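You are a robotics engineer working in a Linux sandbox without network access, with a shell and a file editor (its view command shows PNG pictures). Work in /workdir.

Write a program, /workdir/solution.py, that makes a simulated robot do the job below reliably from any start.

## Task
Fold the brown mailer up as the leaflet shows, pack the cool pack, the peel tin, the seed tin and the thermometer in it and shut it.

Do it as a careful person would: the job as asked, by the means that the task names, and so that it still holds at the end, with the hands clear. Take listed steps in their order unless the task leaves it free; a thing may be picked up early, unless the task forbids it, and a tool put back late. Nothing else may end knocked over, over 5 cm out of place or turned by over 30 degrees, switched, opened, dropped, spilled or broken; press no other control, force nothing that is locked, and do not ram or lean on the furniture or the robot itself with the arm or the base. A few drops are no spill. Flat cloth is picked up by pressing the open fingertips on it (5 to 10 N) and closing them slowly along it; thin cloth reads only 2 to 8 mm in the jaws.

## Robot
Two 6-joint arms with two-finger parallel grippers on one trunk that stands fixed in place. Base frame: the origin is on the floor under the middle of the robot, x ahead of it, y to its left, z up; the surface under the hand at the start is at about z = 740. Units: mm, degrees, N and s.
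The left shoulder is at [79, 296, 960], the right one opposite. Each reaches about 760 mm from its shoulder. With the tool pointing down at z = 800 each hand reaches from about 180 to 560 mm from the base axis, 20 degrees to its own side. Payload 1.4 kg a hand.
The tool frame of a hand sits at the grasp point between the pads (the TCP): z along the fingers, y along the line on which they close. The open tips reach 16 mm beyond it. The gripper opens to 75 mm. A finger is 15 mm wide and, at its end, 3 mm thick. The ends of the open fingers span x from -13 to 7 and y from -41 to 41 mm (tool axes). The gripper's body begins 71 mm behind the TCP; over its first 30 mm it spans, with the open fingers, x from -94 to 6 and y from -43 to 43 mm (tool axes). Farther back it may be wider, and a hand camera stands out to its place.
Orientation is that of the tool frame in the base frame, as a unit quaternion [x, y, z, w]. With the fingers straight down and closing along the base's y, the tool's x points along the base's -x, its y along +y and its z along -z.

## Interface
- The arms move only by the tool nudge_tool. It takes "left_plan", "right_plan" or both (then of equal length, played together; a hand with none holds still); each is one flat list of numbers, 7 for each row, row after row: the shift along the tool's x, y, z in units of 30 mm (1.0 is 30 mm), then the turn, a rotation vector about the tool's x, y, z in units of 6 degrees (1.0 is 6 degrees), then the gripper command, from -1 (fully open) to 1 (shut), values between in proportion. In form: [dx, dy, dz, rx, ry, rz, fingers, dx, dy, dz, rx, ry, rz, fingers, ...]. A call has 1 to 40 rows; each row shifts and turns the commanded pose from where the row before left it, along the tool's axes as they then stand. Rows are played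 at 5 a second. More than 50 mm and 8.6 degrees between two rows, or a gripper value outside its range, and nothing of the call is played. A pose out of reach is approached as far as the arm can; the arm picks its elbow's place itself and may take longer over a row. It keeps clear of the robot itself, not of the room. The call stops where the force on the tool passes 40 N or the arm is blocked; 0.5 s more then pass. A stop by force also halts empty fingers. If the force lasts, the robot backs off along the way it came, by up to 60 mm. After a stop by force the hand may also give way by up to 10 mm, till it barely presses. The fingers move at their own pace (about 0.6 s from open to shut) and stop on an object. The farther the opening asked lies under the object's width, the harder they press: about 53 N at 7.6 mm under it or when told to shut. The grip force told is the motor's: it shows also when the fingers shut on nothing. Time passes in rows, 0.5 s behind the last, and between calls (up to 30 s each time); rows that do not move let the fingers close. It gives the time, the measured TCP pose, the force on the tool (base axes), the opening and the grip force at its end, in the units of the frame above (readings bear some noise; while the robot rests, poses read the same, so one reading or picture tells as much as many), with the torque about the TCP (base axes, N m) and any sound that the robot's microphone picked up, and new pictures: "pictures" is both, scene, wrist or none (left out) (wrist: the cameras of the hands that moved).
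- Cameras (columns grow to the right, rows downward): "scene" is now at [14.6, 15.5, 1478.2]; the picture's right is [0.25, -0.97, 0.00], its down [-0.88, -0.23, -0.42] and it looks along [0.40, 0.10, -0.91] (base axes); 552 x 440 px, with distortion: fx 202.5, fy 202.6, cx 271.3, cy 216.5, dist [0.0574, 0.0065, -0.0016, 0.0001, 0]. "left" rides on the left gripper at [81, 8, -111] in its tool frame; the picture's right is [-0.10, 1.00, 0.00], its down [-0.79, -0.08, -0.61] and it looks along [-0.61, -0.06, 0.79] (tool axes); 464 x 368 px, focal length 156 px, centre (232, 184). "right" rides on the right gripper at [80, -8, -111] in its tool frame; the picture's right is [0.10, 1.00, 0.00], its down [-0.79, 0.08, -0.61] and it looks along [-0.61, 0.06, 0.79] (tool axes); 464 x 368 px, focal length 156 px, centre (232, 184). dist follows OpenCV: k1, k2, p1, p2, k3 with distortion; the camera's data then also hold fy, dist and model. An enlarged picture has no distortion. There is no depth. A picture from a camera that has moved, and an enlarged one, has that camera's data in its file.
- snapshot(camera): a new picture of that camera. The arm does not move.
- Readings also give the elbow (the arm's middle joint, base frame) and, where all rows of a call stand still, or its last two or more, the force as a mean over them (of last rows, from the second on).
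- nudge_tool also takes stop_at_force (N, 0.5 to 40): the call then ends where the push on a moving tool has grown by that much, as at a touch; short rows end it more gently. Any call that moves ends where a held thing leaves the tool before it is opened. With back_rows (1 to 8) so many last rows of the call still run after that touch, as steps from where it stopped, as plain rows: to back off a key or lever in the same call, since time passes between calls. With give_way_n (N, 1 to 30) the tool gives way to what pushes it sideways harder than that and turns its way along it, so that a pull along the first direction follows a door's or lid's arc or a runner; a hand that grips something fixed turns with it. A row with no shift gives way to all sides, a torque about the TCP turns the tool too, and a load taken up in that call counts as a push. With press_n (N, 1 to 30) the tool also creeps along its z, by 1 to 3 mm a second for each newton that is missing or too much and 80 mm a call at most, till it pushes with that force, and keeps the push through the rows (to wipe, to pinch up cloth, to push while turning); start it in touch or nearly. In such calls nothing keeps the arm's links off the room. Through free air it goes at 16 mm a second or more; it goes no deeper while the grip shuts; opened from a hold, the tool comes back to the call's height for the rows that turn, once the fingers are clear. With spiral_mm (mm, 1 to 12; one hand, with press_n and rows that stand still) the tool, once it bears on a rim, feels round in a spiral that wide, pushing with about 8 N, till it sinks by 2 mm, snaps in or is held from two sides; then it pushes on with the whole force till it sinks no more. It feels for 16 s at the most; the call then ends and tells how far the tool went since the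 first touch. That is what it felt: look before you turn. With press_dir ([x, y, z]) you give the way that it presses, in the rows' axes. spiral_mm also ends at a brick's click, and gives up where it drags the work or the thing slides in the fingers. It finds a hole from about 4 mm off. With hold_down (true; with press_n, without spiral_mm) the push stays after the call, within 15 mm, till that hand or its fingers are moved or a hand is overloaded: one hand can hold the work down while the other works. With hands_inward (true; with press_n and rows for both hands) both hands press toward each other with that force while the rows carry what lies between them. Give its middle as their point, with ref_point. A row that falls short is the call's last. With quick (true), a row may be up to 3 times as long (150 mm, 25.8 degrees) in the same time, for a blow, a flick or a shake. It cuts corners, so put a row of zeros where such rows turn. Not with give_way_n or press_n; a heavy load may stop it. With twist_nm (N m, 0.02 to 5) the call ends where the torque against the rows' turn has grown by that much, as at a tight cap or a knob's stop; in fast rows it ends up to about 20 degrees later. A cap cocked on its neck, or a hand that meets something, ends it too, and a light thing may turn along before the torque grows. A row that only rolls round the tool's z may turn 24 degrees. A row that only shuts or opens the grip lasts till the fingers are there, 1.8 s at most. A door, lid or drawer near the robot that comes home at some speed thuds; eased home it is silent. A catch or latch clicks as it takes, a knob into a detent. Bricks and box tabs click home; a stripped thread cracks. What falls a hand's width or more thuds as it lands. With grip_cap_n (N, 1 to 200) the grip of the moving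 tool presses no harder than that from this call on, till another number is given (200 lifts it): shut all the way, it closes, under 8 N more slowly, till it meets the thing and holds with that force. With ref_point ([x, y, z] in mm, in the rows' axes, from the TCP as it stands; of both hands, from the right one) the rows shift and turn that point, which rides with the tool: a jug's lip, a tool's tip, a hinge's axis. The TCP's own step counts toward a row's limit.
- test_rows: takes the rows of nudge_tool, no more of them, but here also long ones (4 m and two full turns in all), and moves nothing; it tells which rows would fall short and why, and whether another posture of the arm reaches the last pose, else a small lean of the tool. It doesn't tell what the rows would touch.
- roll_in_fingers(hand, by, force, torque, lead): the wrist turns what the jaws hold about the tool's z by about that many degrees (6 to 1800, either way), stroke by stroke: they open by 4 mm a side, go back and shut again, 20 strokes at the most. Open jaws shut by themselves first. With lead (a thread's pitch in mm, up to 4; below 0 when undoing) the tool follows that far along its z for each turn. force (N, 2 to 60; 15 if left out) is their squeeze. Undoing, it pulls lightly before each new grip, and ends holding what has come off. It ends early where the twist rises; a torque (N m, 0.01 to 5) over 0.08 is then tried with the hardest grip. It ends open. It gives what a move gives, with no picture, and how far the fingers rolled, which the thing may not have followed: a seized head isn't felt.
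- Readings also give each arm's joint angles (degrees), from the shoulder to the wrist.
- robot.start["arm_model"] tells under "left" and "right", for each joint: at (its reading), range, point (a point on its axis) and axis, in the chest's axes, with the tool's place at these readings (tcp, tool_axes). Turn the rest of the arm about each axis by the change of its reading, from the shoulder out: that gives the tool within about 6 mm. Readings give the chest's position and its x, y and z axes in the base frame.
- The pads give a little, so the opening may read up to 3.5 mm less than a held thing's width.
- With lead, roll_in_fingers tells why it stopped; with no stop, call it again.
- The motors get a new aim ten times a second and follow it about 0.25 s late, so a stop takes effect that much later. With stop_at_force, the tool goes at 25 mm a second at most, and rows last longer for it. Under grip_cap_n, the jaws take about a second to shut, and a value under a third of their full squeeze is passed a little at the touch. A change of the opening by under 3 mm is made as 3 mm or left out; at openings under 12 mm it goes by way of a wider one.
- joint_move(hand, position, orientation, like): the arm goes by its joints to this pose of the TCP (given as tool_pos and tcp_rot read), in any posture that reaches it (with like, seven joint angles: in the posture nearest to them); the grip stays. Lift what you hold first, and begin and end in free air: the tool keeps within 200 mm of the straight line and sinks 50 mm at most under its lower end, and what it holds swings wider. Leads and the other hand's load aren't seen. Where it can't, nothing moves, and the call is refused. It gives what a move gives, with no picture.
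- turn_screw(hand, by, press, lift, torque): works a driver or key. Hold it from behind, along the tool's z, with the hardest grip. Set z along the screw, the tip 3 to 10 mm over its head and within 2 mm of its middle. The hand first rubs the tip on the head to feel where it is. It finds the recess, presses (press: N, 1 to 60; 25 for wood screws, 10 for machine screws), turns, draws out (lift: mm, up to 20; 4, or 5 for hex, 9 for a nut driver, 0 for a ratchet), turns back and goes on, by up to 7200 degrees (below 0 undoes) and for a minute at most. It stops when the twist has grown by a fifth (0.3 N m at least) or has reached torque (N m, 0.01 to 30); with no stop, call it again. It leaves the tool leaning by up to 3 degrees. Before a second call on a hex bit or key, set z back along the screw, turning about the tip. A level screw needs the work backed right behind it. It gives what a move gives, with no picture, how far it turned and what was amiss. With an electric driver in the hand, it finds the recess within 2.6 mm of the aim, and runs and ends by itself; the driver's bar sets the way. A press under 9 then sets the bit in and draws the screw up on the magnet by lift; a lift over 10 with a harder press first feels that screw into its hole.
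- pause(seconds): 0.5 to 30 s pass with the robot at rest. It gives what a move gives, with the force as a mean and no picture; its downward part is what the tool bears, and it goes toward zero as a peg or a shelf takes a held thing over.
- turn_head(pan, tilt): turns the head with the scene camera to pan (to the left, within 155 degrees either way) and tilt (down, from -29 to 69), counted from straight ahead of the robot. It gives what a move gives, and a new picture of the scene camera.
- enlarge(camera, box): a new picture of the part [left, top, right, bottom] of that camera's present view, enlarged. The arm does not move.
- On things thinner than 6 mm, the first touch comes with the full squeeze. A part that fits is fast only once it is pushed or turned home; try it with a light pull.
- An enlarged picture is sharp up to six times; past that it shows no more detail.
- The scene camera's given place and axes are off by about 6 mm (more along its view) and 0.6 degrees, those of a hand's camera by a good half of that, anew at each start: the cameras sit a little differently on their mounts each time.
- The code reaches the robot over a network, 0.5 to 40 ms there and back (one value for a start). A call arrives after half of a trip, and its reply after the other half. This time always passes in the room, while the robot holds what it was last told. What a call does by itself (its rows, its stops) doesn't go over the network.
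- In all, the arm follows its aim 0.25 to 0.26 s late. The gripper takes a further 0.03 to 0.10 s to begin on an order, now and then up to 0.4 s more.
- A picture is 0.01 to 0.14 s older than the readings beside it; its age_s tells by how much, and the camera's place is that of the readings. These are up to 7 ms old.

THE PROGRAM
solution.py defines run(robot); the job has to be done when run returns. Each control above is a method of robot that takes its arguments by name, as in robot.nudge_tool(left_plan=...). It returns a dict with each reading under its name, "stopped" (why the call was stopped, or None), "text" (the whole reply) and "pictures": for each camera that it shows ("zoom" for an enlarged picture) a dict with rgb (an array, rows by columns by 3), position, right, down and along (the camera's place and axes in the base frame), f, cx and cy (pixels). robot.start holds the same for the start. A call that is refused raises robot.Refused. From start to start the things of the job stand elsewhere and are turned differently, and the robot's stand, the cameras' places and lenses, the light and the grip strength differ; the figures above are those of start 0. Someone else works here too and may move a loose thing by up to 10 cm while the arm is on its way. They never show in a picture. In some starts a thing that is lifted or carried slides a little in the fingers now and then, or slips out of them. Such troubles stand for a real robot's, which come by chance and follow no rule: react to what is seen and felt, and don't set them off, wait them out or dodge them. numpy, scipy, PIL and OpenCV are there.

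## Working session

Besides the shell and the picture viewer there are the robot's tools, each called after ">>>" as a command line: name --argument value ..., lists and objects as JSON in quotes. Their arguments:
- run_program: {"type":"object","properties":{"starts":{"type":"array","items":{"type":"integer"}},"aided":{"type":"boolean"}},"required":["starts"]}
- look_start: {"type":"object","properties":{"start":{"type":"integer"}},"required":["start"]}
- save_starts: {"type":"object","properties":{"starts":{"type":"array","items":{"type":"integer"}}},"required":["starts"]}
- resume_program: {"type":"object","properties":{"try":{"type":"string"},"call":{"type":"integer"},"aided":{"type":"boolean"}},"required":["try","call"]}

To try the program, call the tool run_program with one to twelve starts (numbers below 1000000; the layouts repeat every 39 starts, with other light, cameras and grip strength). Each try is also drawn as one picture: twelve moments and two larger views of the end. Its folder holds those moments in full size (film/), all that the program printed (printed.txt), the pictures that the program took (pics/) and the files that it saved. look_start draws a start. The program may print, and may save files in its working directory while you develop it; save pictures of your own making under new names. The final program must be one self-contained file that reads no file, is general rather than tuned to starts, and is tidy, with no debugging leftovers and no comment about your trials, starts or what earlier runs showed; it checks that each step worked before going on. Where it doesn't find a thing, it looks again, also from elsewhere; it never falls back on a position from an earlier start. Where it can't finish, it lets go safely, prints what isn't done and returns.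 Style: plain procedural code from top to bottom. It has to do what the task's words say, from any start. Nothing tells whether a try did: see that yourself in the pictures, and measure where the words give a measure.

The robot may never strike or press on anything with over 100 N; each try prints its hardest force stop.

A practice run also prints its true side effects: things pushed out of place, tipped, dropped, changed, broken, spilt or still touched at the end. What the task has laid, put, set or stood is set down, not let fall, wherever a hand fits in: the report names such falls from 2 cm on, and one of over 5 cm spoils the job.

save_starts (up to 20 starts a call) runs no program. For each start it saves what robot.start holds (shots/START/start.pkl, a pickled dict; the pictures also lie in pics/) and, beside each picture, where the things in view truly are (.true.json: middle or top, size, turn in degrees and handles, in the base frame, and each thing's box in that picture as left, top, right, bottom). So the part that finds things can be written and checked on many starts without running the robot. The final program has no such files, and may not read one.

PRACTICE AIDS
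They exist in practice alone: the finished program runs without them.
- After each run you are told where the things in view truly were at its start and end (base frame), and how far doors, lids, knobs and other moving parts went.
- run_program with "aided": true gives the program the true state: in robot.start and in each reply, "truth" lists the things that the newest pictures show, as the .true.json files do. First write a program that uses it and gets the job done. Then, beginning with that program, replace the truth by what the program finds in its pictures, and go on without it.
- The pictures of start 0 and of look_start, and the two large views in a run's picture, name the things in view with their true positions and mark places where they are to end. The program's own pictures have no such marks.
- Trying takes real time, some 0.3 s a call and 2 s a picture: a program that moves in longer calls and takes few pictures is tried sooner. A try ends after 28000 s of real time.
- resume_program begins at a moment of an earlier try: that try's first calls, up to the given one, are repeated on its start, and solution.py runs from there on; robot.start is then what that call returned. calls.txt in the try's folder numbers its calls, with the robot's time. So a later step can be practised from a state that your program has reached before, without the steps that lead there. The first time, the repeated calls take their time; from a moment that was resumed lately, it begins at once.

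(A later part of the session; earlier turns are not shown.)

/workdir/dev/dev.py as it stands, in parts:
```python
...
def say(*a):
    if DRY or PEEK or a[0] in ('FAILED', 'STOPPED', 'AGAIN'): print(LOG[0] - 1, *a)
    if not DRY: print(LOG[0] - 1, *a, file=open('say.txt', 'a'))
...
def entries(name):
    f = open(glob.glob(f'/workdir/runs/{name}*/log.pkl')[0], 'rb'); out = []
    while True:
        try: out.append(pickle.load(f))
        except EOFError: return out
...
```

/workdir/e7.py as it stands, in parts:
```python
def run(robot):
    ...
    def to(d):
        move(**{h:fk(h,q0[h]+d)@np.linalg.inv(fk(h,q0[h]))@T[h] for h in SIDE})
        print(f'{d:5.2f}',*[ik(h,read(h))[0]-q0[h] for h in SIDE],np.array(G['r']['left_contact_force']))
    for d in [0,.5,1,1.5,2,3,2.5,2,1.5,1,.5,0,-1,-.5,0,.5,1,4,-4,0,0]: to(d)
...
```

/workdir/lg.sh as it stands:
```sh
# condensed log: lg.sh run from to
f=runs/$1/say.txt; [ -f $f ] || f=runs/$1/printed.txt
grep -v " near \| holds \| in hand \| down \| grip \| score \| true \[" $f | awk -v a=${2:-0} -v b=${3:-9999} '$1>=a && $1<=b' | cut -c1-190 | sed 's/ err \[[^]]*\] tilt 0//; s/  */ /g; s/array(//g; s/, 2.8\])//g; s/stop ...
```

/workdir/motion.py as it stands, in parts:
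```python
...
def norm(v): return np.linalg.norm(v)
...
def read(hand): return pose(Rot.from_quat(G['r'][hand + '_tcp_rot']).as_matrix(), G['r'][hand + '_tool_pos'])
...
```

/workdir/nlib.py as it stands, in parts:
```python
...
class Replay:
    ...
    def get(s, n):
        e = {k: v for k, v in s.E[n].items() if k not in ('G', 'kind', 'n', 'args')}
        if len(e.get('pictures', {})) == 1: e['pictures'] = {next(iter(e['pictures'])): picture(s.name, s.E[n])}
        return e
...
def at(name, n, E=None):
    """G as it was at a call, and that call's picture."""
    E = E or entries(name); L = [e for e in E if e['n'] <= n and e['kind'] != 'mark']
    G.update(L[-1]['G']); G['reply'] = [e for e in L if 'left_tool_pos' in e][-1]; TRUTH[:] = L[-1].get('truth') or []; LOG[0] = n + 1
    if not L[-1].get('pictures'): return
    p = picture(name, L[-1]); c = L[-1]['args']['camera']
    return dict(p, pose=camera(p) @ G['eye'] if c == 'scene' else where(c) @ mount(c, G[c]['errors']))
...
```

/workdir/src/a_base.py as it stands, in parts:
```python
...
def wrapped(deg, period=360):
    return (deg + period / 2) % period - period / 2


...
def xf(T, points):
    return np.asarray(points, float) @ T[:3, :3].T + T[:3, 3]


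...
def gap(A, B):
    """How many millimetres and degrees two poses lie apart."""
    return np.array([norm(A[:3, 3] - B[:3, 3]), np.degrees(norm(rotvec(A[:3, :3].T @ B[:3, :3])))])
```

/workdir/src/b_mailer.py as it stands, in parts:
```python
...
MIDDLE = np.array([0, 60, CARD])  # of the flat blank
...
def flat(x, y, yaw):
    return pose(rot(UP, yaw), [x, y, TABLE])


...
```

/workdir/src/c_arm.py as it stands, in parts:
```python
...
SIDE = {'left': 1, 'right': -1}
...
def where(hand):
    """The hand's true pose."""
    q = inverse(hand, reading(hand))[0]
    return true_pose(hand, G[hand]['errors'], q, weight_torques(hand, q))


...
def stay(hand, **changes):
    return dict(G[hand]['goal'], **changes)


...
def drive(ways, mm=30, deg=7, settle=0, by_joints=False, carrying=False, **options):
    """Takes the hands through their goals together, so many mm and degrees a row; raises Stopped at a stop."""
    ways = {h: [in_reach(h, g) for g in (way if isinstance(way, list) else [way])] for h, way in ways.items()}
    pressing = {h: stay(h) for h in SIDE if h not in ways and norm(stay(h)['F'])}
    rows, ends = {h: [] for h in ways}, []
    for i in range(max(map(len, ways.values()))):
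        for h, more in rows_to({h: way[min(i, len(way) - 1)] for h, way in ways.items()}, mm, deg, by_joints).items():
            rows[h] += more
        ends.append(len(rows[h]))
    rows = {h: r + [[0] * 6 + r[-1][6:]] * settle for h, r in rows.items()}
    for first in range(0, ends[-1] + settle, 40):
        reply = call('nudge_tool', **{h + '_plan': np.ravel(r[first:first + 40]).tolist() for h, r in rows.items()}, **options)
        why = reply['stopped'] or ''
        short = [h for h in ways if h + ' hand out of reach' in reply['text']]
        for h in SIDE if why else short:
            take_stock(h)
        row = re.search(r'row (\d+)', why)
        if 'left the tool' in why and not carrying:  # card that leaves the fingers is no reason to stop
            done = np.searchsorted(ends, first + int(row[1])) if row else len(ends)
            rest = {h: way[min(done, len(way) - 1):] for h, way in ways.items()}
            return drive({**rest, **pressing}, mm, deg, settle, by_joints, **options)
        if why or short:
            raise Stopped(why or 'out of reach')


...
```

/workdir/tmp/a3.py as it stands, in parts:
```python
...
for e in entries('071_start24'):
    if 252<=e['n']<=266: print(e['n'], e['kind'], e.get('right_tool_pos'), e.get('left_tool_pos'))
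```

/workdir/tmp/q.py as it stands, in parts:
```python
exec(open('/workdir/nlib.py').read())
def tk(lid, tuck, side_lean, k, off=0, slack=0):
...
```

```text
355 STOPPED stopped in row 4 (left hand): the held thing left the tool; the commanded pose i
The mailer is folded, packed and shut.

start 9: the program ran to its end; ended at 950 s after 452 calls; force stops 0; side effects: none; picture: runs/091_start9/film.png
truly, at the start (base frame, mm): brown mailer middle [407.0, 2.0, 741.0], turned -135.0 degrees; cool pack middle [350.0, 171.0, 749.0], turned 14.0 degrees; brown mailer inside top [410.0, -1.0, 743.0], turned -135.0 degrees; peel tin middle [471.0, 295.0, 749.0], turned 148.0 degrees; seed tin middle [491.0, -374.0, 749.0], turned -12.0 degrees; thermometer middle [368.0, -455.0, 748.0], turned -128.0 degrees; brown mailer front wall middle [347.0, 63.0, 741.0], turned to 0.0 degrees (shut 90.0, open 0.0); brown mailer left front ear middle [430.0, 143.0, 741.0], turned to -0.0 degrees (shut 90.0, open 0.0); brown mailer right back ear middle [385.0, -138.0, 741.0], turned to 0.0 degrees (shut 90.0, open 0.0); brown mailer right inner wall middle [275.0, -129.0, 741.0], turned to 0.0 degrees (shut 90.0, open 0.0); brown mailer right wall top middle [297.0, -107.0, 741.0], turned to 0.0 degrees (shut 90.0, open 0.0); brown mailer right lid wing middle [454.0, -192.0, 741.0], turned to 0.0 degrees (shut 90.0, open 0.0); brown mailer right outer wall middle [320.0, -84.0, 741.0], turned to -0.0 degrees (shut 90.0, open 0.0); brown mailer right front ear middle [267.0, -19.0, 741.0], turned to -0.0 degrees (shut 90.0, open 0.0); brown mailer left outer wall middle [494.0, 88.0, 741.0], turned to -0.0 degrees (shut 90.0, open 0.0); brown mailer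 left wall top middle [517.0, 111.0, 741.0], turned to 0.0 degrees (shut 90.0, open 0.0)
truly, at the end (base frame, mm): brown mailer middle [405.0, -6.0, 741.0], turned -97.0 degrees; brown mailer right wall top middle [394.0, -95.0, 799.0], turned to 92.1 degrees (shut 90.0, open 0.0); brown mailer right front ear middle [363.0, -91.0, 770.0], turned to 89.5 degrees (shut 90.0, open 0.0); brown mailer left front ear middle [384.0, 88.0, 770.0], turned to 89.5 degrees (shut 90.0, open 0.0); brown mailer left wall top middle [416.0, 84.0, 799.0], turned to 92.7 degrees (shut 90.0, open 0.0); brown mailer right outer wall middle [394.0, -99.0, 771.0], turned to 89.5 degrees (shut 90.0, open 0.0); brown mailer right inner wall middle [395.0, -91.0, 771.0], turned to 87.2 degrees (shut 90.0, open 0.0); brown mailer right lid wing middle [396.0, -85.0, 776.0], turned to 95.0 degrees (shut 90.0, open 0.0); brown mailer left outer wall middle [416.0, 87.0, 771.0], turned to 89.5 degrees (shut 90.0, open 0.0); brown mailer left inner wall middle [415.0, 80.0, 771.0], turned to 86.6 degrees (shut 90.0, open 0.0); brown mailer left lid wing middle [415.0, 74.0, 776.0], turned to 93.5 degrees (shut 90.0, open 0.0); brown mailer front wall middle [349.0, 1.0, 770.0], turned to 89.1 degrees (shut 90.0, open 0.0); brown mailer tuck flap middle [352.0, 1.0, 769.0], turned to 88.4 degrees (shut 90.0, open 0.0); brown mailer lid middle [405.0, -6.0, 797.0], turned to 91.1 degrees (shut 90.0, open 0.0); brown mailer back wall middle [461.0, -12.0, 771.0], turned to 91.3 degrees (shut 90.0, open 0.0)
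truly, parts that move: brown mailer front wall turns from 90 (shut) to 0 (open) degrees: 0 at the start, 0 to 147.4 on the way, 89.1 at the end; brown mailer left front ear turns from 90 (shut) to 0 (open) degrees: -0 at the start, -29.6 to 150.1 on the way, 89.5 at the end; brown mailer right back ear turns from 90 (shut) to 0 (open) degrees: 0 at the start, -29.8 to 142.5 on the way, 89.5 at the end; brown mailer right inner wall turns from 90 (shut) to 0 (open) degrees: 0 at the start, -0.1 to 111.1 on the way, 87.2 at the end; brown mailer right wall top turns from 90 (shut) to 0 (open) degrees: 0 at the start, -0.3 to 93.9 on the way, 92.1 at the end; brown mailer right lid wing turns from 90 (shut) to 0 (open) degrees: 0 at the start, -0.1 to 160.4 on the way, 95 at the end; brown mailer right outer wall turns from 90 (shut) to 0 (open) degrees: -0 at the start, -0.1 to 90.4 on the way, 89.5 at the end; brown mailer right front ear turns from 90 (shut) to 0 (open) degrees: -0 at the start, -29.6 to 143.3 on the way, 89.5 at the end
80 AGAIN sliding the blank into place
130 AGAIN lifting the front wall
152 STOPPED stopped in row 6 (right hand): the held thing left the tool; the commanded pose 
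265 STOPPED stopped in row 5 (right hand): the held thing left the tool; the commanded pose 
304 STOPPED stopped in row 5 (left hand): the held thing left the tool; the commanded pose i
306 STOPPED stopped in row 4 (left hand): the held thing left the tool; the commanded pose i
The mailer is folded, packed and shut.

start 10: the program ran to its end; ended at 188 s after 101 calls; force stops 0; side effects: post box on the floor; picture: runs/091_start10/film.png
truly, at the start (base frame, mm): brown mailer middle [456.0, 132.0, 741.0], turned -85.0 degrees; cool pack middle [624.0, 457.0, 749.0], turned 40.0 degrees; brown mailer inside top [460.0, 132.0, 743.0], turned -85.0 degrees; peel tin middle [532.0, 439.0, 749.0], turned -73.0 degrees; seed tin middle [359.0, -145.0, 749.0], turned -173.0 degrees; thermometer middle [375.0, -67.0, 748.0], turned 44.0 degrees; brown mailer right front ear middle [382.0, 10.0, 741.0], turned to -0.0 degrees (shut 90.0, open 0.0); brown mailer right wall top middle [470.0, -22.0, 741.0], turned to 0.0 degrees (shut 90.0, open 0.0); brown mailer right inner wall middle [473.0, -54.0, 741.0], turned to 0.0 degrees (shut 90.0, open 0.0); brown mailer front wall middle [371.0, 124.0, 741.0], turned to 0.0 degrees (shut 90.0, open 0.0); brown mailer right outer wall middle [467.0, 10.0, 741.0], turned to -0.0 degrees (shut 90.0, open 0.0); brown mailer right back ear middle [550.0, 25.0, 741.0], turned to 0.0 degrees (shut 90.0, open 0.0); brown mailer left front ear middle [361.0, 239.0, 741.0], turned to -0.0 degrees (shut 90.0, open 0.0); brown mailer left inner wall middle [439.0, 318.0, 741.0], turned to 0.0 degrees (shut 90.0, open 0.0); brown mailer back wall middle [541.0, 140.0, 741.0], turned to -0.0 degrees (shut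 90.0, open 0.0); brown mailer left wall top middle [442.0, 286.0, 741.0], turned to 0.0 degrees (shut 90.0, open 0.0)
truly, at the end (base frame, mm): brown mailer middle [372.0, 30.0, 26.0], turned -109.0 degrees; cool pack middle [624.0, 457.0, 749.0], turned 40.0 degrees; brown mailer inside top [376.0, 29.0, 27.0], turned -109.0 degrees; peel tin middle [532.0, 439.0, 749.0], turned -73.0 degrees; seed tin middle [419.0, -405.0, 749.0], turned -128.0 degrees; thermometer middle [525.0, -451.0, 748.0], turned -2.0 degrees
truly, parts that move: brown mailer right front ear turns from 90 (shut) to 0 (open) degrees: -0 at the start, -0 to -0 on the way, 0 at the end; brown mailer right wall top turns from 90 (shut) to 0 (open) degrees: 0 at the start, 0 to 0 on the way, -0 at the end; brown mailer right inner wall turns from 90 (shut) to 0 (open) degrees: 0 at the start, 0 to 0.1 on the way, 0 at the end; brown mailer front wall turns from 90 (shut) to 0 (open) degrees: 0 at the start, 0 to 0 on the way, 0 at the end; brown mailer right outer wall turns from 90 (shut) to 0 (open) degrees: -0 at the start, -0.1 to -0 on the way, 0 at the end; brown mailer right back ear turns from 90 (shut) to 0 (open) degrees: 0 at the start, 0 to 0.4 on the way, 0.4 at the end; brown mailer left front ear turns from 90 (shut) to 0 (open) degrees: -0 at the start, -0 to -0 on the way, -0 at the end; brown mailer left inner wall turns from 90 (shut) to 0 (open) degrees: 0 at the start, 0 to 0 on the way, 0 at the end
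80 AGAIN sliding the blank into place
Gave up at the mailer is not to be found. Not done: laying it out, the front and back walls, the right ears, the left ears, the right side wall, the left side wall, packing, shutting the mailer

start 11: the program ran to its end; ended at 815 s after 391 calls; force stops 2, the hardest at 40 N; side effects: none; picture: runs/091_start11/film.png
truly, at the start (base frame, mm): brown mailer middle [382.0, 4.0, 741.0], turned -70.0 degrees; cool pack middle [315.0, 329.0, 749.0], turned -150.0 degrees; brown mailer inside top [385.0, 6.0, 743.0], turned -70.0 degrees; peel tin middle [612.0, 290.0, 749.0], turned -12.0 degrees; seed tin middle [579.0, -187.0, 749.0], turned 126.0 degrees; thermometer middle [280.0, -202.0, 748.0], turned 164.0 degrees; brown mailer right front ear middle [341.0, -132.0, 741.0], turned to -0.0 degrees (shut 90.0, open 0.0); brown mailer front wall middle [301.0, -25.0, 741.0], turned to 0.0 degrees (shut 90.0, open 0.0); brown mailer right outer wall middle [423.0, -111.0, 741.0], turned to -0.0 degrees (shut 90.0, open 0.0); brown mailer left inner wall middle [318.0, 180.0, 741.0], turned to 0.0 degrees (shut 90.0, open 0.0); brown mailer right wall top middle [434.0, -141.0, 741.0], turned to 0.0 degrees (shut 90.0, open 0.0); brown mailer left wall top middle [329.0, 150.0, 741.0], turned to 0.0 degrees (shut 90.0, open 0.0); brown mailer left outer wall middle [340.0, 120.0, 741.0], turned to -0.0 degrees (shut 90.0, open 0.0); brown mailer right inner wall middle [445.0, -171.0, 741.0], turned to 0.0 degrees (shut 90.0, open 0.0); brown mailer left front ear middle [263.0, 84.0, 741.0], turned to -0.0 degrees (shut 90.0, open 0.0); brown mailer left back ear middle [422.0, 141.0, 741.0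], turned to 0.0 degrees (shut 90.0, open 0.0)
truly, at the end (base frame, mm): brown mailer middle [458.0, 4.0, 741.0], turned -98.0 degrees; cool pack middle [427.0, 396.0, 749.0], turned 180.0 degrees; brown mailer inside top [462.0, 3.0, 743.0], turned -98.0 degrees; peel tin middle [535.0, 440.0, 749.0], turned 3.0 degrees; seed tin middle [538.0, -410.0, 749.0], turned 141.0 degrees; thermometer middle [422.0, -411.0, 748.0], turned -180.0 degrees; brown mailer left front ear middle [389.0, 108.0, 768.0], turned to -81.7 degrees (shut 90.0, open 0.0); brown mailer right wall top middle [440.0, -124.0, 791.0], turned to 38.4 degrees (shut 90.0, open 0.0); brown mailer left inner wall middle [484.0, 189.0, 742.0], turned to -0.1 degrees (shut 90.0, open 0.0); brown mailer right front ear middle [363.0, -77.0, 768.0], turned to -81.4 degrees (shut 90.0, open 0.0); brown mailer right inner wall middle [444.0, -97.0, 804.0], turned to 68.6 degrees (shut 90.0, open 0.0); brown mailer left wall top middle [480.0, 157.0, 742.0], turned to -0.1 degrees (shut 90.0, open 0.0); brown mailer right outer wall middle [443.0, -106.0, 765.0], turned to 52.2 degrees (shut 90.0, open 0.0); brown mailer left outer wall middle [475.0, 125.0, 742.0], turned to 0.1 degrees (shut 90.0, open 0.0); brown mailer right back ear middle [480.0, -93.0, 772.0], turned to 84.0 degrees (shut 90.0, open 0.0); brown mailer right lid wing middle [534.0, -111.0, 847.0], turned to -0.5 degrees (shut 90.0, open 0.0)
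truly, parts that move: brown mailer right front ear turns from 90 (shut) to 0 (open) degrees: -0 at the start, -140 to 0.2 on the way, -81.4 at the end; brown mailer front wall turns from 90 (shut) to 0 (open) degrees: 0 at the start, 0 to 158.5 on the way, 86.4 at the end; brown mailer right outer wall turns from 90 (shut) to 0 (open) degrees: -0 at the start, -0.2 to 91.8 on the way, 52.2 at the end; brown mailer left inner wall turns from 90 (shut) to 0 (open) degrees: 0 at the start, -0.3 to 0 on the way, -0.1 at the end; brown mailer right wall top turns from 90 (shut) to 0 (open) degrees: 0 at the start, -0.4 to 77 on the way, 38.4 at the end; brown mailer left wall top turns from 90 (shut) to 0 (open) degrees: 0 at the start, -0.4 to 0 on the way, -0.1 at the end; brown mailer left outer wall turns from 90 (shut) to 0 (open) degrees: -0 at the start, -0 to 0.9 on the way, 0.1 at the end; brown mailer right inner wall turns from 90 (shut) to 0 (open) degrees: 0 at the start, 0 to 116.7 on the way, 68.6 at the end
109 AGAIN sliding the blank into place
115 AGAIN sliding the blank into place
164 AGAIN lifting the front wall
218 STOPPED stopped in row 19 (left hand): the force on the tool passed its limit at 40 N (t
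218 FAILED folding the front wall up stopped in row 19 (left hand): the force on the tool passed its limit at 40 N (the readings are from after the stop); the commanded pose is now the measured one
226 AGAIN folding the front wall up
232 STOPPED stopped in row 19 (left hand): the force on the tool passed its limit at 40 N (t
232 FAILED folding the front wall up stopped in row 19 (left hand): the force on the tool passed its limit at 40 N (the readings are from after the stop); the commanded pose is now the measured one
240 AGAIN folding the front wall up
331 AGAIN folding the right side wall
353 AGAIN folding the right side wall
372 AGAIN folding the right side wall
Gave up at folding the right side wall. Not done: the right side wall, the left side wall, packing, shutting the mailer

start 12: the program ran to its end; ended at 1062 s after 502 calls; force stops 0; side effects: none; picture: runs/091_start12/film.png
truly, at the start (base frame, mm): brown mailer middle [412.0, 41.0, 741.0], turned -83.0 degrees; cool pack middle [376.0, 435.0, 749.0], turned 27.0 degrees; brown mailer inside top [416.0, 41.0, 743.0], turned -83.0 degrees; peel tin middle [421.0, 339.0, 749.0], turned -118.0 degrees; seed tin middle [645.0, -131.0, 749.0], turned -58.0 degrees; thermometer middle [468.0, -254.0, 748.0], turned 27.0 degrees; brown mailer right front ear middle [343.0, -84.0, 741.0], turned to -0.0 degrees (shut 90.0, open 0.0); brown mailer left wall top middle [392.0, 194.0, 741.0], turned to 0.0 degrees (shut 90.0, open 0.0); brown mailer left inner wall middle [388.0, 226.0, 741.0], turned to 0.0 degrees (shut 90.0, open 0.0); brown mailer left front ear middle [314.0, 144.0, 741.0], turned to -0.0 degrees (shut 90.0, open 0.0); brown mailer left outer wall middle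 [396.0, 162.0, 741.0], turned to -0.0 degrees (shut 90.0, open 0.0); brown mailer front wall middle [328.0, 30.0, 741.0], turned to 0.0 degrees (shut 90.0, open 0.0); brown mailer right outer wall middle [428.0, -81.0, 741.0], turned to -0.0 degrees (shut 90.0, open 0.0); brown mailer right wall top middle [432.0, -113.0, 741.0], turned to 0.0 degrees (shut 90.0, open 0.0); brown mailer right inner wall middle [436.0, -144.0, 741.0], turned to 0.0 degrees (shut 90.0, open 0.0); brown mailer left back ear middle [481.0, 165.0, 741.0], turned to 0.0 degrees (shut 90.0, open 0.0)
truly, at the end (base frame, mm): brown mailer middle [404.0, -9.0, 741.0], turned -89.0 degrees; brown mailer right wall top middle [405.0, -99.0, 800.0], turned to 84.3 degrees (shut 90.0, open 0.0); brown mailer right front ear middle [373.0, -100.0, 770.0], turned to 89.5 degrees (shut 90.0, open 0.0); brown mailer right outer wall middle [405.0, -103.0, 771.0], turned to 89.5 degrees (shut 90.0, open 0.0); brown mailer right inner wall middle [405.0, -96.0, 772.0], turned to 94.9 degrees (shut 90.0, open 0.0); brown mailer left wall top middle [403.0, 81.0, 799.0], turned to 93.1 degrees (shut 90.0, open 0.0); brown mailer left front ear middle [371.0, 81.0, 770.0], turned to 89.5 degrees (shut 90.0, open 0.0); brown mailer right lid wing middle [405.0, -89.0, 776.0], turned to 96.0 degrees (shut 90.0, open 0.0); brown mailer left outer wall middle [403.0, 84.0, 771.0], turned to 89.5 degrees (shut 90.0, open 0.0); brown mailer left inner wall middle [403.0, 77.0, 771.0], turned to 86.2 degrees (shut 90.0, open 0.0); brown mailer left lid wing middle [403.0, 71.0, 776.0], turned to 94.4 degrees (shut 90.0, open 0.0); brown mailer front wall middle [347.0, -10.0, 770.0], turned to 89.1 degrees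 (shut 90.0, open 0.0); brown mailer tuck flap middle [350.0, -10.0, 769.0], turned to 88.4 degrees (shut 90.0, open 0.0); brown mailer lid middle [404.0, -9.0, 797.0], turned to 91.1 degrees (shut 90.0, open 0.0); brown mailer back wall middle [460.0, -9.0, 771.0], turned to 91.3 degrees (shut 90.0, open 0.0)
truly, parts that move: brown mailer right front ear turns from 90 (shut) to 0 (open) degrees: -0 at the start, -27.9 to 145.2 on the way, 89.5 at the end; brown mailer left wall top turns from 90 (shut) to 0 (open) degrees: 0 at the start, -0.1 to 99.4 on the way, 93.1 at the end; brown mailer left inner wall turns from 90 (shut) to 0 (open) degrees: 0 at the start, 0 to 108.8 on the way, 86.2 at the end; brown mailer left front ear turns from 90 (shut) to 0 (open) degrees: -0 at the start, -27.9 to 151.1 on the way, 89.5 at the end; brown mailer left outer wall turns from 90 (shut) to 0 (open) degrees: -0 at the start, -0.7 to 90.5 on the way, 89.5 at the end; brown mailer front wall turns from 90 (shut) to 0 (open) degrees: 0 at the start, 0 to 146.9 on the way, 89.1 at the end; brown mailer right outer wall turns from 90 (shut) to 0 (open) degrees: -0 at the start, -0.2 to 90.5 on the way, 89.5 at the end; brown mailer right wall top turns from 90 (shut) to 0 (open) degrees: 0 at the start, -0.4 to 88.5 on the way, 84.3 at the end
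93 AGAIN sliding the blank into place
100 AGAIN sliding the blank into place
161 STOPPED stopped in row 6 (left hand): the held thing left the tool; the commanded pose i
206 FAILED turning the mailer to face the robot out of reach
212 AGAIN turning the mailer to face the robot
215 FAILED turning the mailer to face the robot out of reach
220 AGAIN turning the mailer to face the robot
294 STOPPED stopped in row 4 (right hand): the held thing left the tool; the commanded pose 
296 STOPPED stopped in row 6 (right hand): the held thing left the tool; the commanded pose 
346 AGAIN folding the left side wall
353 STOPPED stopped in row 4 (left hand): the held thing left the tool; the commanded pose i
356 STOPPED stopped in row 4 (left hand): the held thing left the tool; the commanded pose i
The mailer is folded, packed and shut.

start 13: the program ran to its end; ended at 712 s after 340 calls; force stops 1, the hardest at 40 N; side effects: none; picture: runs/091_start13/film.png
truly, at the start (base frame, mm): brown mailer middle [472.0, -59.0, 741.0], turned -77.0 degrees; cool pack middle [552.0, 259.0, 749.0], turned -160.0 degrees; brown mailer inside top [476.0, -58.0, 743.0], turned -77.0 degrees; peel tin middle [692.0, 362.0, 749.0], turned -152.0 degrees; seed tin middle [466.0, -368.0, 749.0], turned 3.0 degrees; thermometer middle [380.0, -319.0, 748.0], turned 174.0 degrees; brown mailer right front ear middle [415.0, -189.0, 741.0], turned to -0.0 degrees (shut 90.0, open 0.0); brown mailer front wall middle [389.0, -77.0, 741.0], turned to 0.0 degrees (shut 90.0, open 0.0); brown mailer right outer wall middle [499.0, -178.0, 741.0], turned to -0.0 degrees (shut 90.0, open 0.0); brown mailer right wall top middle [506.0, -210.0, 741.0], turned to 0.0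 degrees (shut 90.0, open 0.0); brown mailer right inner wall middle [513.0, -241.0, 741.0], turned to 0.0 degrees (shut 90.0, open 0.0); brown mailer left front ear middle [365.0, 35.0, 741.0], turned to -0.0 degrees (shut 90.0, open 0.0); brown mailer right back ear middle [579.0, -152.0, 741.0], turned to 0.0 degrees (shut 90.0, open 0.0); brown mailer back wall middle [556.0, -40.0, 741.0], turned to -0.0 degrees (shut 90.0, open 0.0); brown mailer left outer wall middle [445.0, 61.0, 741.0], turned to -0.0 degrees (shut 90.0, open 0.0); brown mailer left wall top middle [438.0, 92.0, 741.0], turned to 0.0 degrees (shut 90.0, open 0.0)
truly, at the end (base frame, mm): brown mailer middle [389.0, 7.0, 741.0], turned -89.0 degrees; cool pack middle [418.0, 410.0, 749.0], turned 177.0 degrees; brown mailer inside top [393.0, 7.0, 743.0], turned -89.0 degrees; peel tin middle [692.0, 362.0, 749.0], turned -152.0 degrees; seed tin middle [466.0, -368.0, 749.0], turned 3.0 degrees; thermometer middle [367.0, -411.0, 748.0], turned -179.0 degrees; brown mailer left inner wall middle [385.0, 193.0, 742.0], turned to -0.0 degrees (shut 90.0, open 0.0); brown mailer right wall top middle [393.0, -123.0, 791.0], turned to 37.8 degrees (shut 90.0, open 0.0); brown mailer left wall top middle [386.0, 161.0, 742.0], turned to -0.2 degrees (shut 90.0, open 0.0); brown mailer right inner wall middle [392.0, -96.0, 804.0], turned to 68.8 degrees (shut 90.0, open 0.0); brown mailer left front ear middle [352.0, 98.0, 772.0], turned to 85.6 degrees (shut 90.0, open 0.0); brown mailer right front ear middle [357.0, -87.0, 772.0], turned to 84.4 degrees (shut 90.0, open 0.0); brown mailer right outer wall middle [392.0, -105.0, 764.0], turned to 51.7 degrees (shut 90.0, open 0.0); brown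 mailer left outer wall middle [386.0, 129.0, 742.0], turned to 0.1 degrees (shut 90.0, open 0.0); brown mailer left back ear middle [422.0, 100.0, 772.0], turned to 83.0 degrees (shut 90.0, open 0.0); brown mailer left lid wing middle [480.0, 112.0, 847.0], turned to 0.1 degrees (shut 90.0, open 0.0)
truly, parts that move: brown mailer right front ear turns from 90 (shut) to 0 (open) degrees: -0 at the start, -27.9 to 146.2 on the way, 84.4 at the end; brown mailer front wall turns from 90 (shut) to 0 (open) degrees: 0 at the start, 0 to 146.5 on the way, 83.9 at the end; brown mailer right outer wall turns from 90 (shut) to 0 (open) degrees: -0 at the start, -0.2 to 91 on the way, 51.7 at the end; brown mailer right wall top turns from 90 (shut) to 0 (open) degrees: 0 at the start, -0.3 to 77 on the way, 37.8 at the end; brown mailer right inner wall turns from 90 (shut) to 0 (open) degrees: 0 at the start, 0 to 116.8 on the way, 68.8 at the end; brown mailer left front ear turns from 90 (shut) to 0 (open) degrees: -0 at the start, -27.9 to 148.3 on the way, 85.6 at the end; brown mailer right back ear turns from 90 (shut) to 0 (open) degrees: 0 at the start, -29.4 to 139.6 on the way, 81.6 at the end; brown mailer back wall turns from 90 (shut) to 0 (open) degrees: -0 at the start, -0.1 to 148.6 on the way, 83.2 at the end
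78 STOPPED stopped in row 7 (left hand): the force on the tool passed its limit at 40 N (th
78 FAILED sliding the blank into place stopped in row 7 (left hand): the force on the tool passed its limit at 40 N (the readings are from after the stop); the commanded pose is now the measured one
86 AGAIN sliding the blank into place
92 AGAIN sliding the blank into place
98 AGAIN sliding the blank into place
243 STOPPED stopped in row 5 (right hand): the held thing left the tool; the commanded pose 
270 STOPPED stopped in row 4 (right hand): the held thing left the tool; the commanded pose 
285 AGAIN folding the right side wall
303 AGAIN folding the right side wall
321 AGAIN folding the right side wall
Gave up at folding the right side wall. Not done: the right side wall, the left side wall, packing, shutting the mailer
```

```bash
cd /workdir; sh lg.sh 091_start1 160 200; python3 - <<'E'
exec(open('/workdir/nlib.py').read())
E=entries('091_start1/')
for e in E:
    if 178<=e['n']<=186 and e['kind']=='nudge_tool':
        a=e['args']; print(e['n'],{k:len(v)//7 for k,v in a.items() if 'plan' in k}, e['left_tool_pos'], e['left_contact_force'], e['left_joint angles'], e['right_tool_pos'], e['text'][:150].replace('\n',' '))
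E
```

```text
178 look [341. -76. -4.] back:86/83 lid:-28/-26 tuck:16/16
178 MARK folding the front wall up t=305
179 TILTED left 14
184 STOPPED  19 (left hand): the force on the tool passed its limit at 40 N (t
184 FAILED folding the front wall up  19 (left hand): the force on the tool passed its limit at 40 N (the readings are from after the stop)
192 look [342. -43. -1.] front:54/78 back:87 lid:-31/-25
192 AGAIN folding the front wall up
193 TILTED left 10
198 STOPPED  19 (left hand): the force on the tool passed its limit at 40 N (t
198 FAILED folding the front wall up  19 (left hand): the force on the tool passed its limit at 40 N (the readings are from after the stop)Traceback (most recent call last):
  File "<stdin>", line 2, in <module>
  File "/workdir/dev/dev.py", line 24, in entries
    f = open(glob.glob(f'/workdir/runs/{name}*/log.pkl')[0], 'rb'); out = []
             ~~~~~~~~~~~~~~~~~~~~~~~~~~~~~~~~~~~~~~~~~~~^^^
IndexError: list index out of range
```

View /workdir/runs/091_start10/film.png

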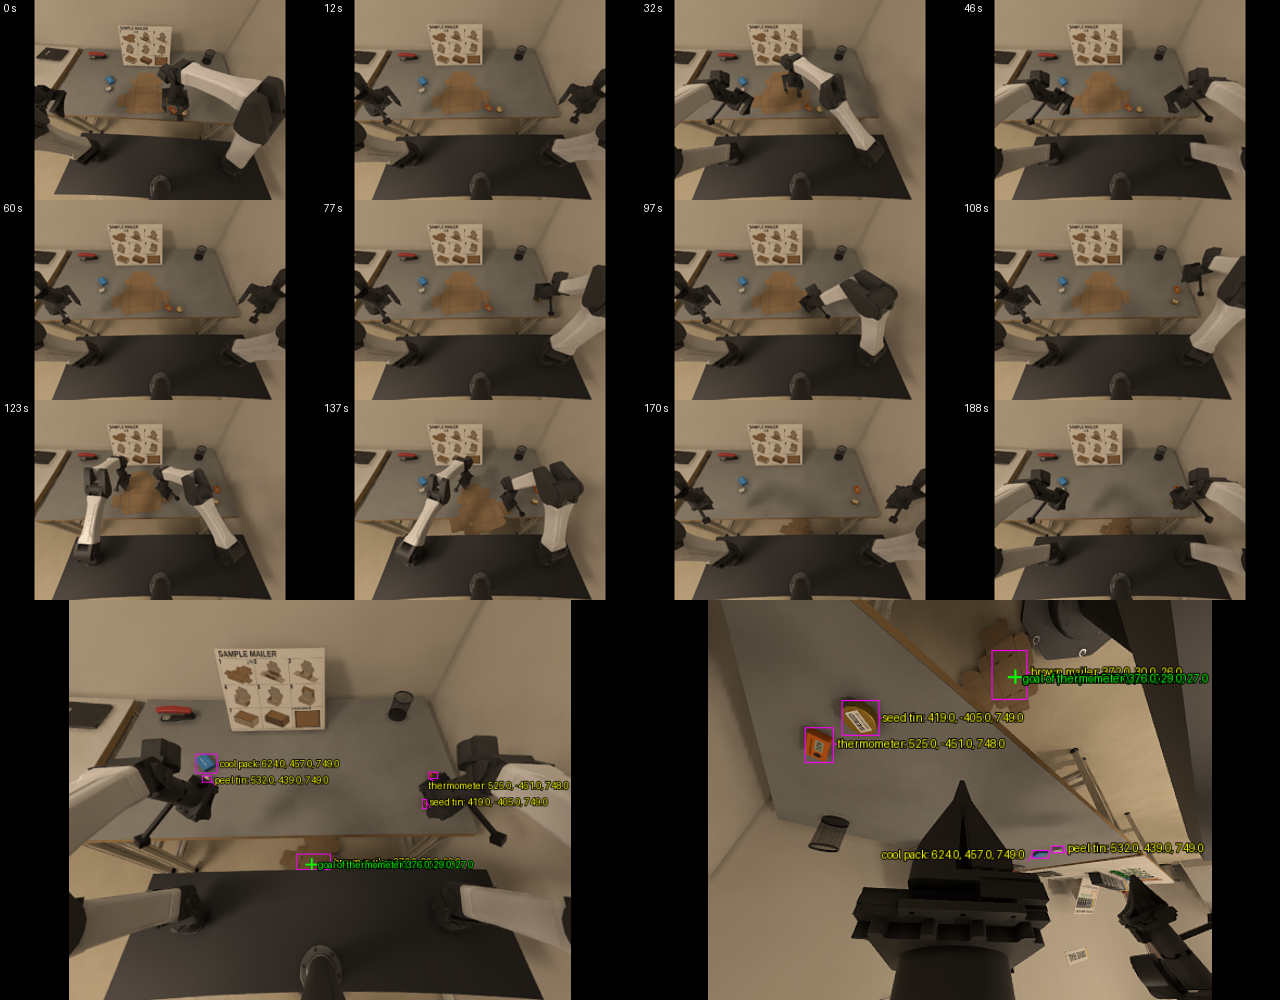

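```bash
cd /workdir && sed -i "s#runs/{name}\*/#runs/{name}/#g" dev/dev.py && sh lg.sh 091_start10 70 100 | grep -v "tin \|pack \|thermometer "; sh lg.sh 091_start6 80 140 | grep -v "tin \|pack \|thermometer \|AGAIN"; python3 - <<'E'
exec(open('/workdir/nlib.py').read())
for s in 1,2,3,4,6,7,8,9,10,11,12,13:
    E=entries(f'091_start{s}'); print(s, E[-1]['G']['edge'], end='; ')
E=entries('091_start10')
for e in E:
    if 74<=e['n']<=86 and e['kind']=='nudge_tool':
        a=e['args']; print(e['n'],{k:len(v)//7 for k,v in a.items() if 'plan' in k}, e['left_tool_pos'], e['left_contact_force'], e['right_tool_pos'], e['right_contact_force'], e.get('heard'))
E
```

```text
70 look [449. 135. -84.] 
74 MARK sliding the blank into place t=116
74 slide [301.1 -35.3 -69.3] {'left': [-118. , 85. , 'right': [190. , -33. }
80 look [312. -12. -71.] 
80 AGAIN sliding the blank into place
80 slide [357.5 -59.1 -13.2] {'left': [-45. , 250. , 'right': [190. , -33. }
80 TILTED left 2
81 TILTED left 2
81 TILTED left 2
81 TILTED left 2
83 TILTED left 2
84 TILTED right 2
86 heard thud, thud
87 COVER -0.53
90 COVER -0.27
93 COVER -0.35
96 COVER -0.39
86 look [387. 148. 97.] 
87 MARK sliding the blank into place t=137
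87 slide [377.6 40.3 155.1] {'left': [118. , -85. , 'right': [-118. , 85. }
93 look [365. 54. 142.] 
93 slide [ 343.8 58.7 -172. ] {'left': [ 50. , -90. , 'right': [-108. , 180. }
99 look [306. 46. 157.] 
99 slide [ 348.4 60.3 -172. ] {'left': [ 50. , -90. , 'right': [-108. , 180. }
105 look [311. 40. 161.] 
105 slide [ 347.5 61.1 -172. ] {'left': [ 50. , -90. , 'right': [-108. , 180. }
111 look [314. 42. 165.] 
111 slide [ 346.8 61. -172. ] {'left': [ 50. , -90. , 'right': [-45. , 250. }
117 look [318. 42. 166.] 
117 slide [ 346.3 61.1 -172. ] {'left': [ 50. , -90. , 'right': [-45. , 250. }
123 look [320. 44. 168.] 
123 slide [ 345.9 60.9 -172. ] {'left': [ 50. , -90. , 'right': [-45. , 250. }
129 look [323. 46. 170.] 
129 slide [ 345.5 60.7 -172. ] {'left': [ 50. , -90. , 'right': [-45. , 250. }
135 look [325. 47. 172.] 
1 264; 2 204; 3 212; 4 264; 6 204; 7 288; 8 204; 9 204; 10 296; 11 204; 12 248; 13 304; 75 {'left_plan': 16, 'right_plan': 16} [529.3, 254.0, 793.2] [-10.2, 0.9, 0.7] [438.7, -51.4, 796.5] [-8.2, -5.5, 0.6] None
76 {'left_plan': 5, 'right_plan': 5} [528.7, 253.8, 757.2] [6.7, -1.0, 10.9] [438.0, -52.4, 759.3] [5.2, 4.2, 9.1] None
77 {'left_plan': 16, 'right_plan': 16} [346.1, 98.1, 759.5] [5.4, 1.0, 9.7] [331.1, -229.9, 758.7] [3.8, 2.3, 0.4] None
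78 {'left_plan': 6, 'right_plan': 6} [346.0, 94.5, 808.2] [-0.3, 0.9, -3.7] [344.6, -223.6, 809.1] [0.1, -0.9, -4.0] None
79 {'left_plan': 7, 'right_plan': 7} [299.0, 312.9, 910.7] [2.5, 0.8, 1.3] [295.9, -315.1, 908.5] [1.8, -0.3, 1.3] None
81 {'left_plan': 9, 'right_plan': 9} [542.5, 98.5, 792.6] [-6.4, 3.0, -1.2] [347.1, -201.4, 795.4] [-4.2, -1.3, 1.2] None
82 {'left_plan': 5, 'right_plan': 5} [539.2, 100.2, 760.7] [0.9, -0.7, 15.3] [346.0, -201.4, 758.0] [0.9, 0.2, 4.5] None
83 {'left_plan': 1} [539.2, 100.6, 761.1] [-8.7, 2.2, 9.1] [346.0, -201.4, 758.0] [1.0, 0.1, 7.7] None
84 {'left_plan': 16, 'right_plan': 16} [366.4, 188.0, 758.5] [5.4, -1.2, 4.4] [553.7, -121.5, 759.0] [-8.4, -2.7, 1.1] None
85 {'left_plan': 6, 'right_plan': 6} [377.6, 185.2, 811.1] [0.1, 0.5, -2.9] [536.3, -132.4, 813.5] [-4.9, -1.5, -1.4] None
86 {'left_plan': 8, 'right_plan': 8} [299.4, 313.5, 910.1] [2.7, 1.1, 1.1] [292.8, -314.9, 908.8] [1.1, -0.3, 1.0] thud, thud
```

```bash
cd /workdir && python3 - <<'E'
exec(open('/workdir/nlib.py').read())
E=entries('091_start6')
for e in E:
    if (93<=e['n']<=104 or 124<=e['n']<=128) and e['kind']=='nudge_tool':
        at('091_start6',e['n'],E); s=''
        for h in SIDE:
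            g=stay(h); p=xf(where(h),g['point']); s+=f" {h[0]} {p.round(0)} miss {(p-xf(g['T'],g['point'])).round(0)} tilt {gap(where(h),g['T'])[1]:.0f} F {np.round(e[h+'_contact_force'])}"
        print(e['n'],s)
E
```

```text
94  l [383. 153. 778.] miss [ 1. -3.  0.] tilt 1 F [-5.  3.  2.] r [ 340. -152.  776.] miss [ 0.  2. -1.] tilt 0 F [-4. -2.  1.]
95  l [379. 157. 742.] miss [-2.  0. -1.] tilt 0 F [-1. -1.  9.] r [ 338. -154.  741.] miss [-1. -0. -2.] tilt 0 F [1. 1. 8.]
96  l [283. 143. 743.] miss [1. 2. 1.] tilt 2 F [5. 1. 5.] r [ 478. -102.  740.] miss [ 2.  2. -3.] tilt 1 F [-9. -6.  4.]
97  l [283. 142. 793.] miss [2. 1. 0.] tilt 1 F [ 1. -0. -4.] r [ 476. -105.  791.] miss [ 0. -1. -2.] tilt 1 F [ 1. -0. -4.]
98  l [294. 310. 892.] miss [-1. -0.  2.] tilt 1 F [ 4. -0.  1.] r [ 293. -310.  891.] miss [-2.  0.  1.] tilt 1 F [3. 1. 0.]
100  l [294. 149. 778.] miss [ 0.  0. -0.] tilt 1 F [-3.  2.  1.] r [ 336. -160.  777.] miss [-0.  1. -1.] tilt 1 F [-4. -2.  0.]
101  l [291. 150. 743.] miss [-2.  1.  0.] tilt 1 F [-1.  0. 13.] r [ 335. -161.  741.] miss [-2. -0. -2.] tilt 0 F [-2. -1.  7.]
102  l [288. 139. 743.] miss [ 1. -4.  1.] tilt 1 F [-3.  5.  6.] r [488. -99. 740.] miss [ 8.  4. -3.] tilt 2 F [-8. -5.  1.]
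103  l [287. 141. 793.] miss [ 1. -1.  0.] tilt 1 F [ 2.  0. -4.] r [ 481. -104.  792.] miss [ 1. -1. -1.] tilt 1 F [ 2.  1. -2.]
104  l [294. 310. 891.] miss [-1. -0.  1.] tilt 1 F [ 3. -1.  1.] r [ 291. -309.  891.] miss [-4.  1.  1.] tilt 1 F [2. 0. 1.]
124  l [291. 142. 778.] miss [ 1.  0. -0.] tilt 1 F [-3.  3.  2.] r [ 313. -210.  778.] miss [ 1.  0. -0.] tilt 0 F [-3. -2.  2.]
125  l [287. 145. 743.] miss [-3.  3.  0.] tilt 1 F [-1.  1. 13.] r [ 312. -210.  741.] miss [-0. -0. -2.] tilt 0 F [1. 0. 7.]
126  l [286. 143. 743.] miss [ 2. -0.  1.] tilt 1 F [0. 4. 7.] r [ 446. -175.  740.] miss [20.  5. -2.] tilt 5 F [-6. -1.  1.]
127  l [287. 145. 793.] miss [3. 2. 0.] tilt 1 F [ 0. -1. -3.] r [ 426. -183.  792.] miss [ 0. -2. -1.] tilt 1 F [ 0.  0. -3.]
128  l [296. 311. 891.] miss [1. 1. 1.] tilt 1 F [4. 0. 1.] r [ 294. -311.  890.] miss [-1. -1.  0.] tilt 1 F [ 1. -0.  2.]
```

```bash
cd /workdir && cat > tmp/slides.py <<'E'
exec(open('/workdir/nlib.py').read())
import re,sys
for d in sorted(sum([glob.glob(f'/workdir/runs/{a}_start*') for a in sys.argv[1:]],[])):
    name=d.split('/')[-1]; f=d+'/say.txt'
    try: L=open(f).read().splitlines()
    except: L=open(d+'/printed.txt').read().splitlines()
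    E=entries(name); last=None
    for i,l in enumerate(L):
        m=re.match(r'(\d+) look \[([^\]]*)\]',l)
        if m: last=np.array(m[2].split(),float)
        m=re.match(r'(\d+) slide \[([^\]]*)\](.*)',l)
        if m:
            n=int(m[1]); B=np.array(m[2].split(),float)
            nx=next((re.match(r'(\d+) look \[([^\]]*)\]',k) for k in L[i:] if re.match(r'(\d+) look \[',k)),None)
            if not nx: continue
            got=np.array(nx[2].split(),float)
            N=[e for e in E if n<e['n']<int(nx[1]) and e['kind']=='nudge_tool' and len(e['args'].get('left_plan',[]))and len(e['args'].get('right_plan',[]))]
            if len(N)<4: continue
            prev=[e for e in E if e['n']==N[2]['n']-1][0]; s=''
            at(name,N[2]['n'],E)
            for h in SIDE:
                g=stay(h); p=xf(where(h),g['point']); q=xf(g['T'],g['point']); dr=g['F'][:2]/(norm(g['F'][:2])+1e-6)
                s+=f" | {h[0]} Fz {prev[h+'_contact_force'][2]:3.0f}>{N[2][h+'_contact_force'][2]:3.0f} over {(p-q)[:2]@dr:3.0f} z {p[2]-742.8:2.0f}"
            mid=lambda P: xf(flat(*P),MIDDLE)[:2]
            print(name[4:],f"turn {wrapped(B[2]-last[2]):3.0f}/{wrapped(got[2]-last[2]):3.0f} move {(mid(B)-mid(last)).round()} err {(mid(got)-mid(B)).round()}",s)
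E
python3 tmp/slides.py 079 091 | sed 's/\. / /g; s/\.\]/]/g'
```

```text
start0 turn -19/-15 move [  8 -89] err [-4 12]  | l Fz  11>  5 over   6 z  0 | r Fz  10> 11 over   0 z  0
start14 turn  15/  9 move [-83 134] err [ 25 -19]  | l Fz  10> -2 over  19 z -1 | r Fz  11>  6 over   3 z -0
start14 turn  36/ 24 move [-20   8] err [13  3]  | l Fz   9>  5 over   8 z -2 | r Fz  12>  7 over   4 z -0
start22 turn  -0/  0 move [-41 -33] err [6 6]  | l Fz  10>  8 over   6 z  0 | r Fz   9>  7 over   4 z  0
start22 turn -12/ -9 move [-49 -39] err [13  6]  | l Fz  10>  8 over   0 z -0 | r Fz  12> 10 over   4 z -0
start22 turn -15/-13 move [-57 -42] err [6 4]  | l Fz  11>  8 over   1 z -0 | r Fz  10> 10 over   3 z -0
start22 turn -40/-31 move [-1 -0] err [-17   1]  | l Fz  10>  8 over   7 z -1 | r Fz  12> 10 over   1 z -0
start22 turn -19/-14 move [19 -1] err [-9 -2]  | l Fz  10>  6 over   2 z  0 | r Fz  10>  9 over   1 z -0
start5 turn -58/-45 move [18 55] err [-13 -10]  | l Fz  12>  5 over  11 z -1 | r Fz  10>  4 over  -0 z  0
start5 turn -44/-17 move [12  6] err [-56  10]  | l Fz   7>  2 over  19 z -4 | r Fz   9> 12 over  -6 z  1
start5 turn -27/ -1 move [ 60 -12] err [-61  15]  | l Fz   4>  1 over  23 z -2 | r Fz  16>  8 over  -1 z  0
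start5 turn -26/ -5 move [ 61 -15] err [-48  16]  | l Fz  13>  2 over  20 z -4 | r Fz  12>  7 over   4 z  1
start5 turn -21/ -7 move [ 47 -16] err [-33  13]  | l Fz  12>  5 over   6 z -5 | r Fz  11>  4 over   2 z  1
start5 turn -12/ -6 move [ 31 -13] err [-15   8]  | l Fz  13>  9 over  -2 z -2 | r Fz  13>  8 over   0 z  0
start1 turn  15/ 12 move [-96  13] err [ 6 -1]  | l Fz  10> 12 over  -5 z -1 | r Fz   6>  0 over  12 z -1
start1 turn  47/ 35 move [ 3 -1] err [1 4]  | l Fz  11> 11 over   1 z -2 | r Fz  14>  7 over   2 z -1
start10 turn  15/ 13 move [-151 -155] err [12 22]  | l Fz  11> 10 over  -3 z  1 | r Fz   9>  0 over  13 z -1
start11 turn  15/ 14 move [-93 -33] err [7 5]  | l Fz  10>  6 over  10 z -0 | r Fz  10>  6 over   6 z -1
start11 turn  58/ 31 move [ 1 -2] err [21 20]  | l Fz  10> -3 over  18 z -1 | r Fz  11>  8 over   4 z -0
start11 turn  33/ 25 move [-24 -21] err [3 9]  | l Fz   7>  7 over   4 z  0 | r Fz  10>  8 over   7 z -1
start12 turn  15/ 13 move [-138  -52] err [20 14]  | l Fz  12> 11 over  -3 z  1 | r Fz   7>  6 over   6 z -1
start12 turn  58/ 32 move [ -8 -11] err [-53  17]  | l Fz  11>  2 over   3 z -0 | r Fz   7>  5 over  14 z -3
start12 turn  46/ 34 move [ 59 -18] err [-21   3]  | l Fz  12>  4 over   1 z -0 | r Fz  13>  6 over  -2 z -4
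start13 turn  12/  3 move [-88  29] err [ 56 -18]  | l Fz  12>  1 over -68 z  0 | r Fz   8>  2 over -27 z -0
start13 turn  15/ 12 move [-140   46] err [14 -1]  | l Fz  11>  8 over   3 z -1 | r Fz   9>  7 over   6 z -1
start13 turn  58/ 44 move [-2 -4] err [-31   4]  | l Fz  10>  2 over   8 z -1 | r Fz   8>  8 over   6 z  0
start13 turn  27/ 20 move [35 -4] err [-19   1]  | l Fz   9>  9 over   3 z -1 | r Fz   8>  6 over   5 z -1
start2 turn  58/ 51 move [   4 -119] err [-9 11]  | l Fz   9>  4 over   3 z  0 | r Fz  13>  4 over   7 z -2
start2 turn  45/ 33 move [10  0] err [-20   1]  | l Fz  11> 10 over  -2 z -0 | r Fz  12>  5 over  11 z -2
start2 turn   8/  3 move [21 -1] err [-14  -1]  | l Fz  13> 11 over  -2 z -1 | r Fz   9>  5 over   4 z -2
start3 turn -15/-12 move [-59 -97] err [11 13]  | l Fz   8>  6 over   4 z -2 | r Fz   7> -3 over  20 z -0
start3 turn -37/-22 move [-7 -5] err [16 -7]  | l Fz  12>  5 over   8 z -2 | r Fz   7> -2 over  14 z -0
start3 turn -14/-10 move [-17   8] err [ 4 -1]  | l Fz  10>  8 over   0 z -1 | r Fz   8>  8 over   4 z -2
start4 turn  15/  9 move [-149   -5] err [39 -0]  | l Fz  12>  3 over  11 z  0 | r Fz   8>  8 over   7 z -1
start4 turn  58/ 21 move [-28   1] err [-48  11]  | l Fz  11>  6 over   6 z -0 | r Fz   8>  5 over   4 z -4
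start4 turn  58/ 43 move [ 56 -13] err [-25  -2]  | l Fz   9>  4 over   1 z -0 | r Fz  12> 10 over   0 z  2
start4 turn  20/ 12 move [21  4] err [-21   3]  | l Fz  10>  7 over   5 z -0 | r Fz   8>  6 over  14 z -1
start6 turn  58/ 45 move [  25 -155] err [-24  21]  | l Fz   8>  3 over   2 z  1 | r Fz  12>  5 over  10 z -3
start6 turn  46/ 15 move [24 -7] err [-70  -9]  | l Fz   9>  5 over  -2 z  1 | r Fz   8>  4 over   3 z -3
start6 turn  31/  4 move [74 10] err [-65 -18]  | l Fz  13>  6 over   4 z  1 | r Fz   7>  1 over   8 z -3
start6 turn  27/  4 move [64 18] err [-57 -18]  | l Fz  11>  4 over   4 z  1 | r Fz   8>  2 over   8 z -3
start6 turn  23/  1 move [57 18] err [-52 -18]  | l Fz  12>  3 over   3 z  1 | r Fz   7>  2 over  22 z -3
start6 turn  22/  2 move [51 18] err [-47 -16]  | l Fz  12>  5 over   1 z  1 | r Fz   9>  2 over  22 z -3
start6 turn  20/  2 move [47 16] err [-42 -15]  | l Fz  13>  7 over  -1 z  1 | r Fz   7>  1 over  21 z -2
start6 turn  18/  2 move [41 14] err [-37 -14]  | l Fz  11>  3 over  -2 z  1 | r Fz   7>  2 over  21 z -3
start7 turn -15/ -5 move [-89 -13] err [35 -6]  | l Fz   7>  7 over   5 z -2 | r Fz   9>  2 over   3 z -3
start7 turn -58/-48 move [-29   8] err [ 1 -6]  | l Fz   8>  4 over  10 z -1 | r Fz   9>  4 over   5 z -0
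start7 turn -42/-28 move [2 6] err [-12  -8]  | l Fz   9>  4 over  12 z -1 | r Fz  10>  8 over   2 z -1
start8 turn -58/-23 move [26  8] err [-76   6]  | l Fz  15>  2 over   9 z -1 | r Fz  10>  8 over  -1 z  0
start8 turn -37/ -6 move [81 -7] err [-77  17]  | l Fz  12>  2 over   7 z -2 | r Fz  11>  6 over   4 z  0
start8 turn -31/ -5 move [ 76 -18] err [-64  19]  | l Fz  11>  4 over   3 z -2 | r Fz  13>  4 over   5 z  0
start8 turn -26/ -7 move [ 63 -19] err [-43  15]  | l Fz  10>  3 over   2 z -2 | r Fz  10>  2 over   2 z  1
start8 turn -19/ -5 move [ 41 -14] err [-33  12]  | l Fz  13>  2 over   8 z -2 | r Fz  12>  8 over  -2 z  0
start8 turn -12/ -5 move [ 32 -12] err [-16   8]  | l Fz  11>  8 over  -2 z  0 | r Fz  12>  7 over   2 z -0
start9 turn -15/-12 move [-103   42] err [11 -6]  | l Fz   9>  4 over   8 z -1 | r Fz  12>  9 over   2 z -1
start9 turn -41/-31 move [-2  3] err [-11   3]  | l Fz  11>  4 over  13 z -1 | r Fz  10>  5 over   3 z -1
```

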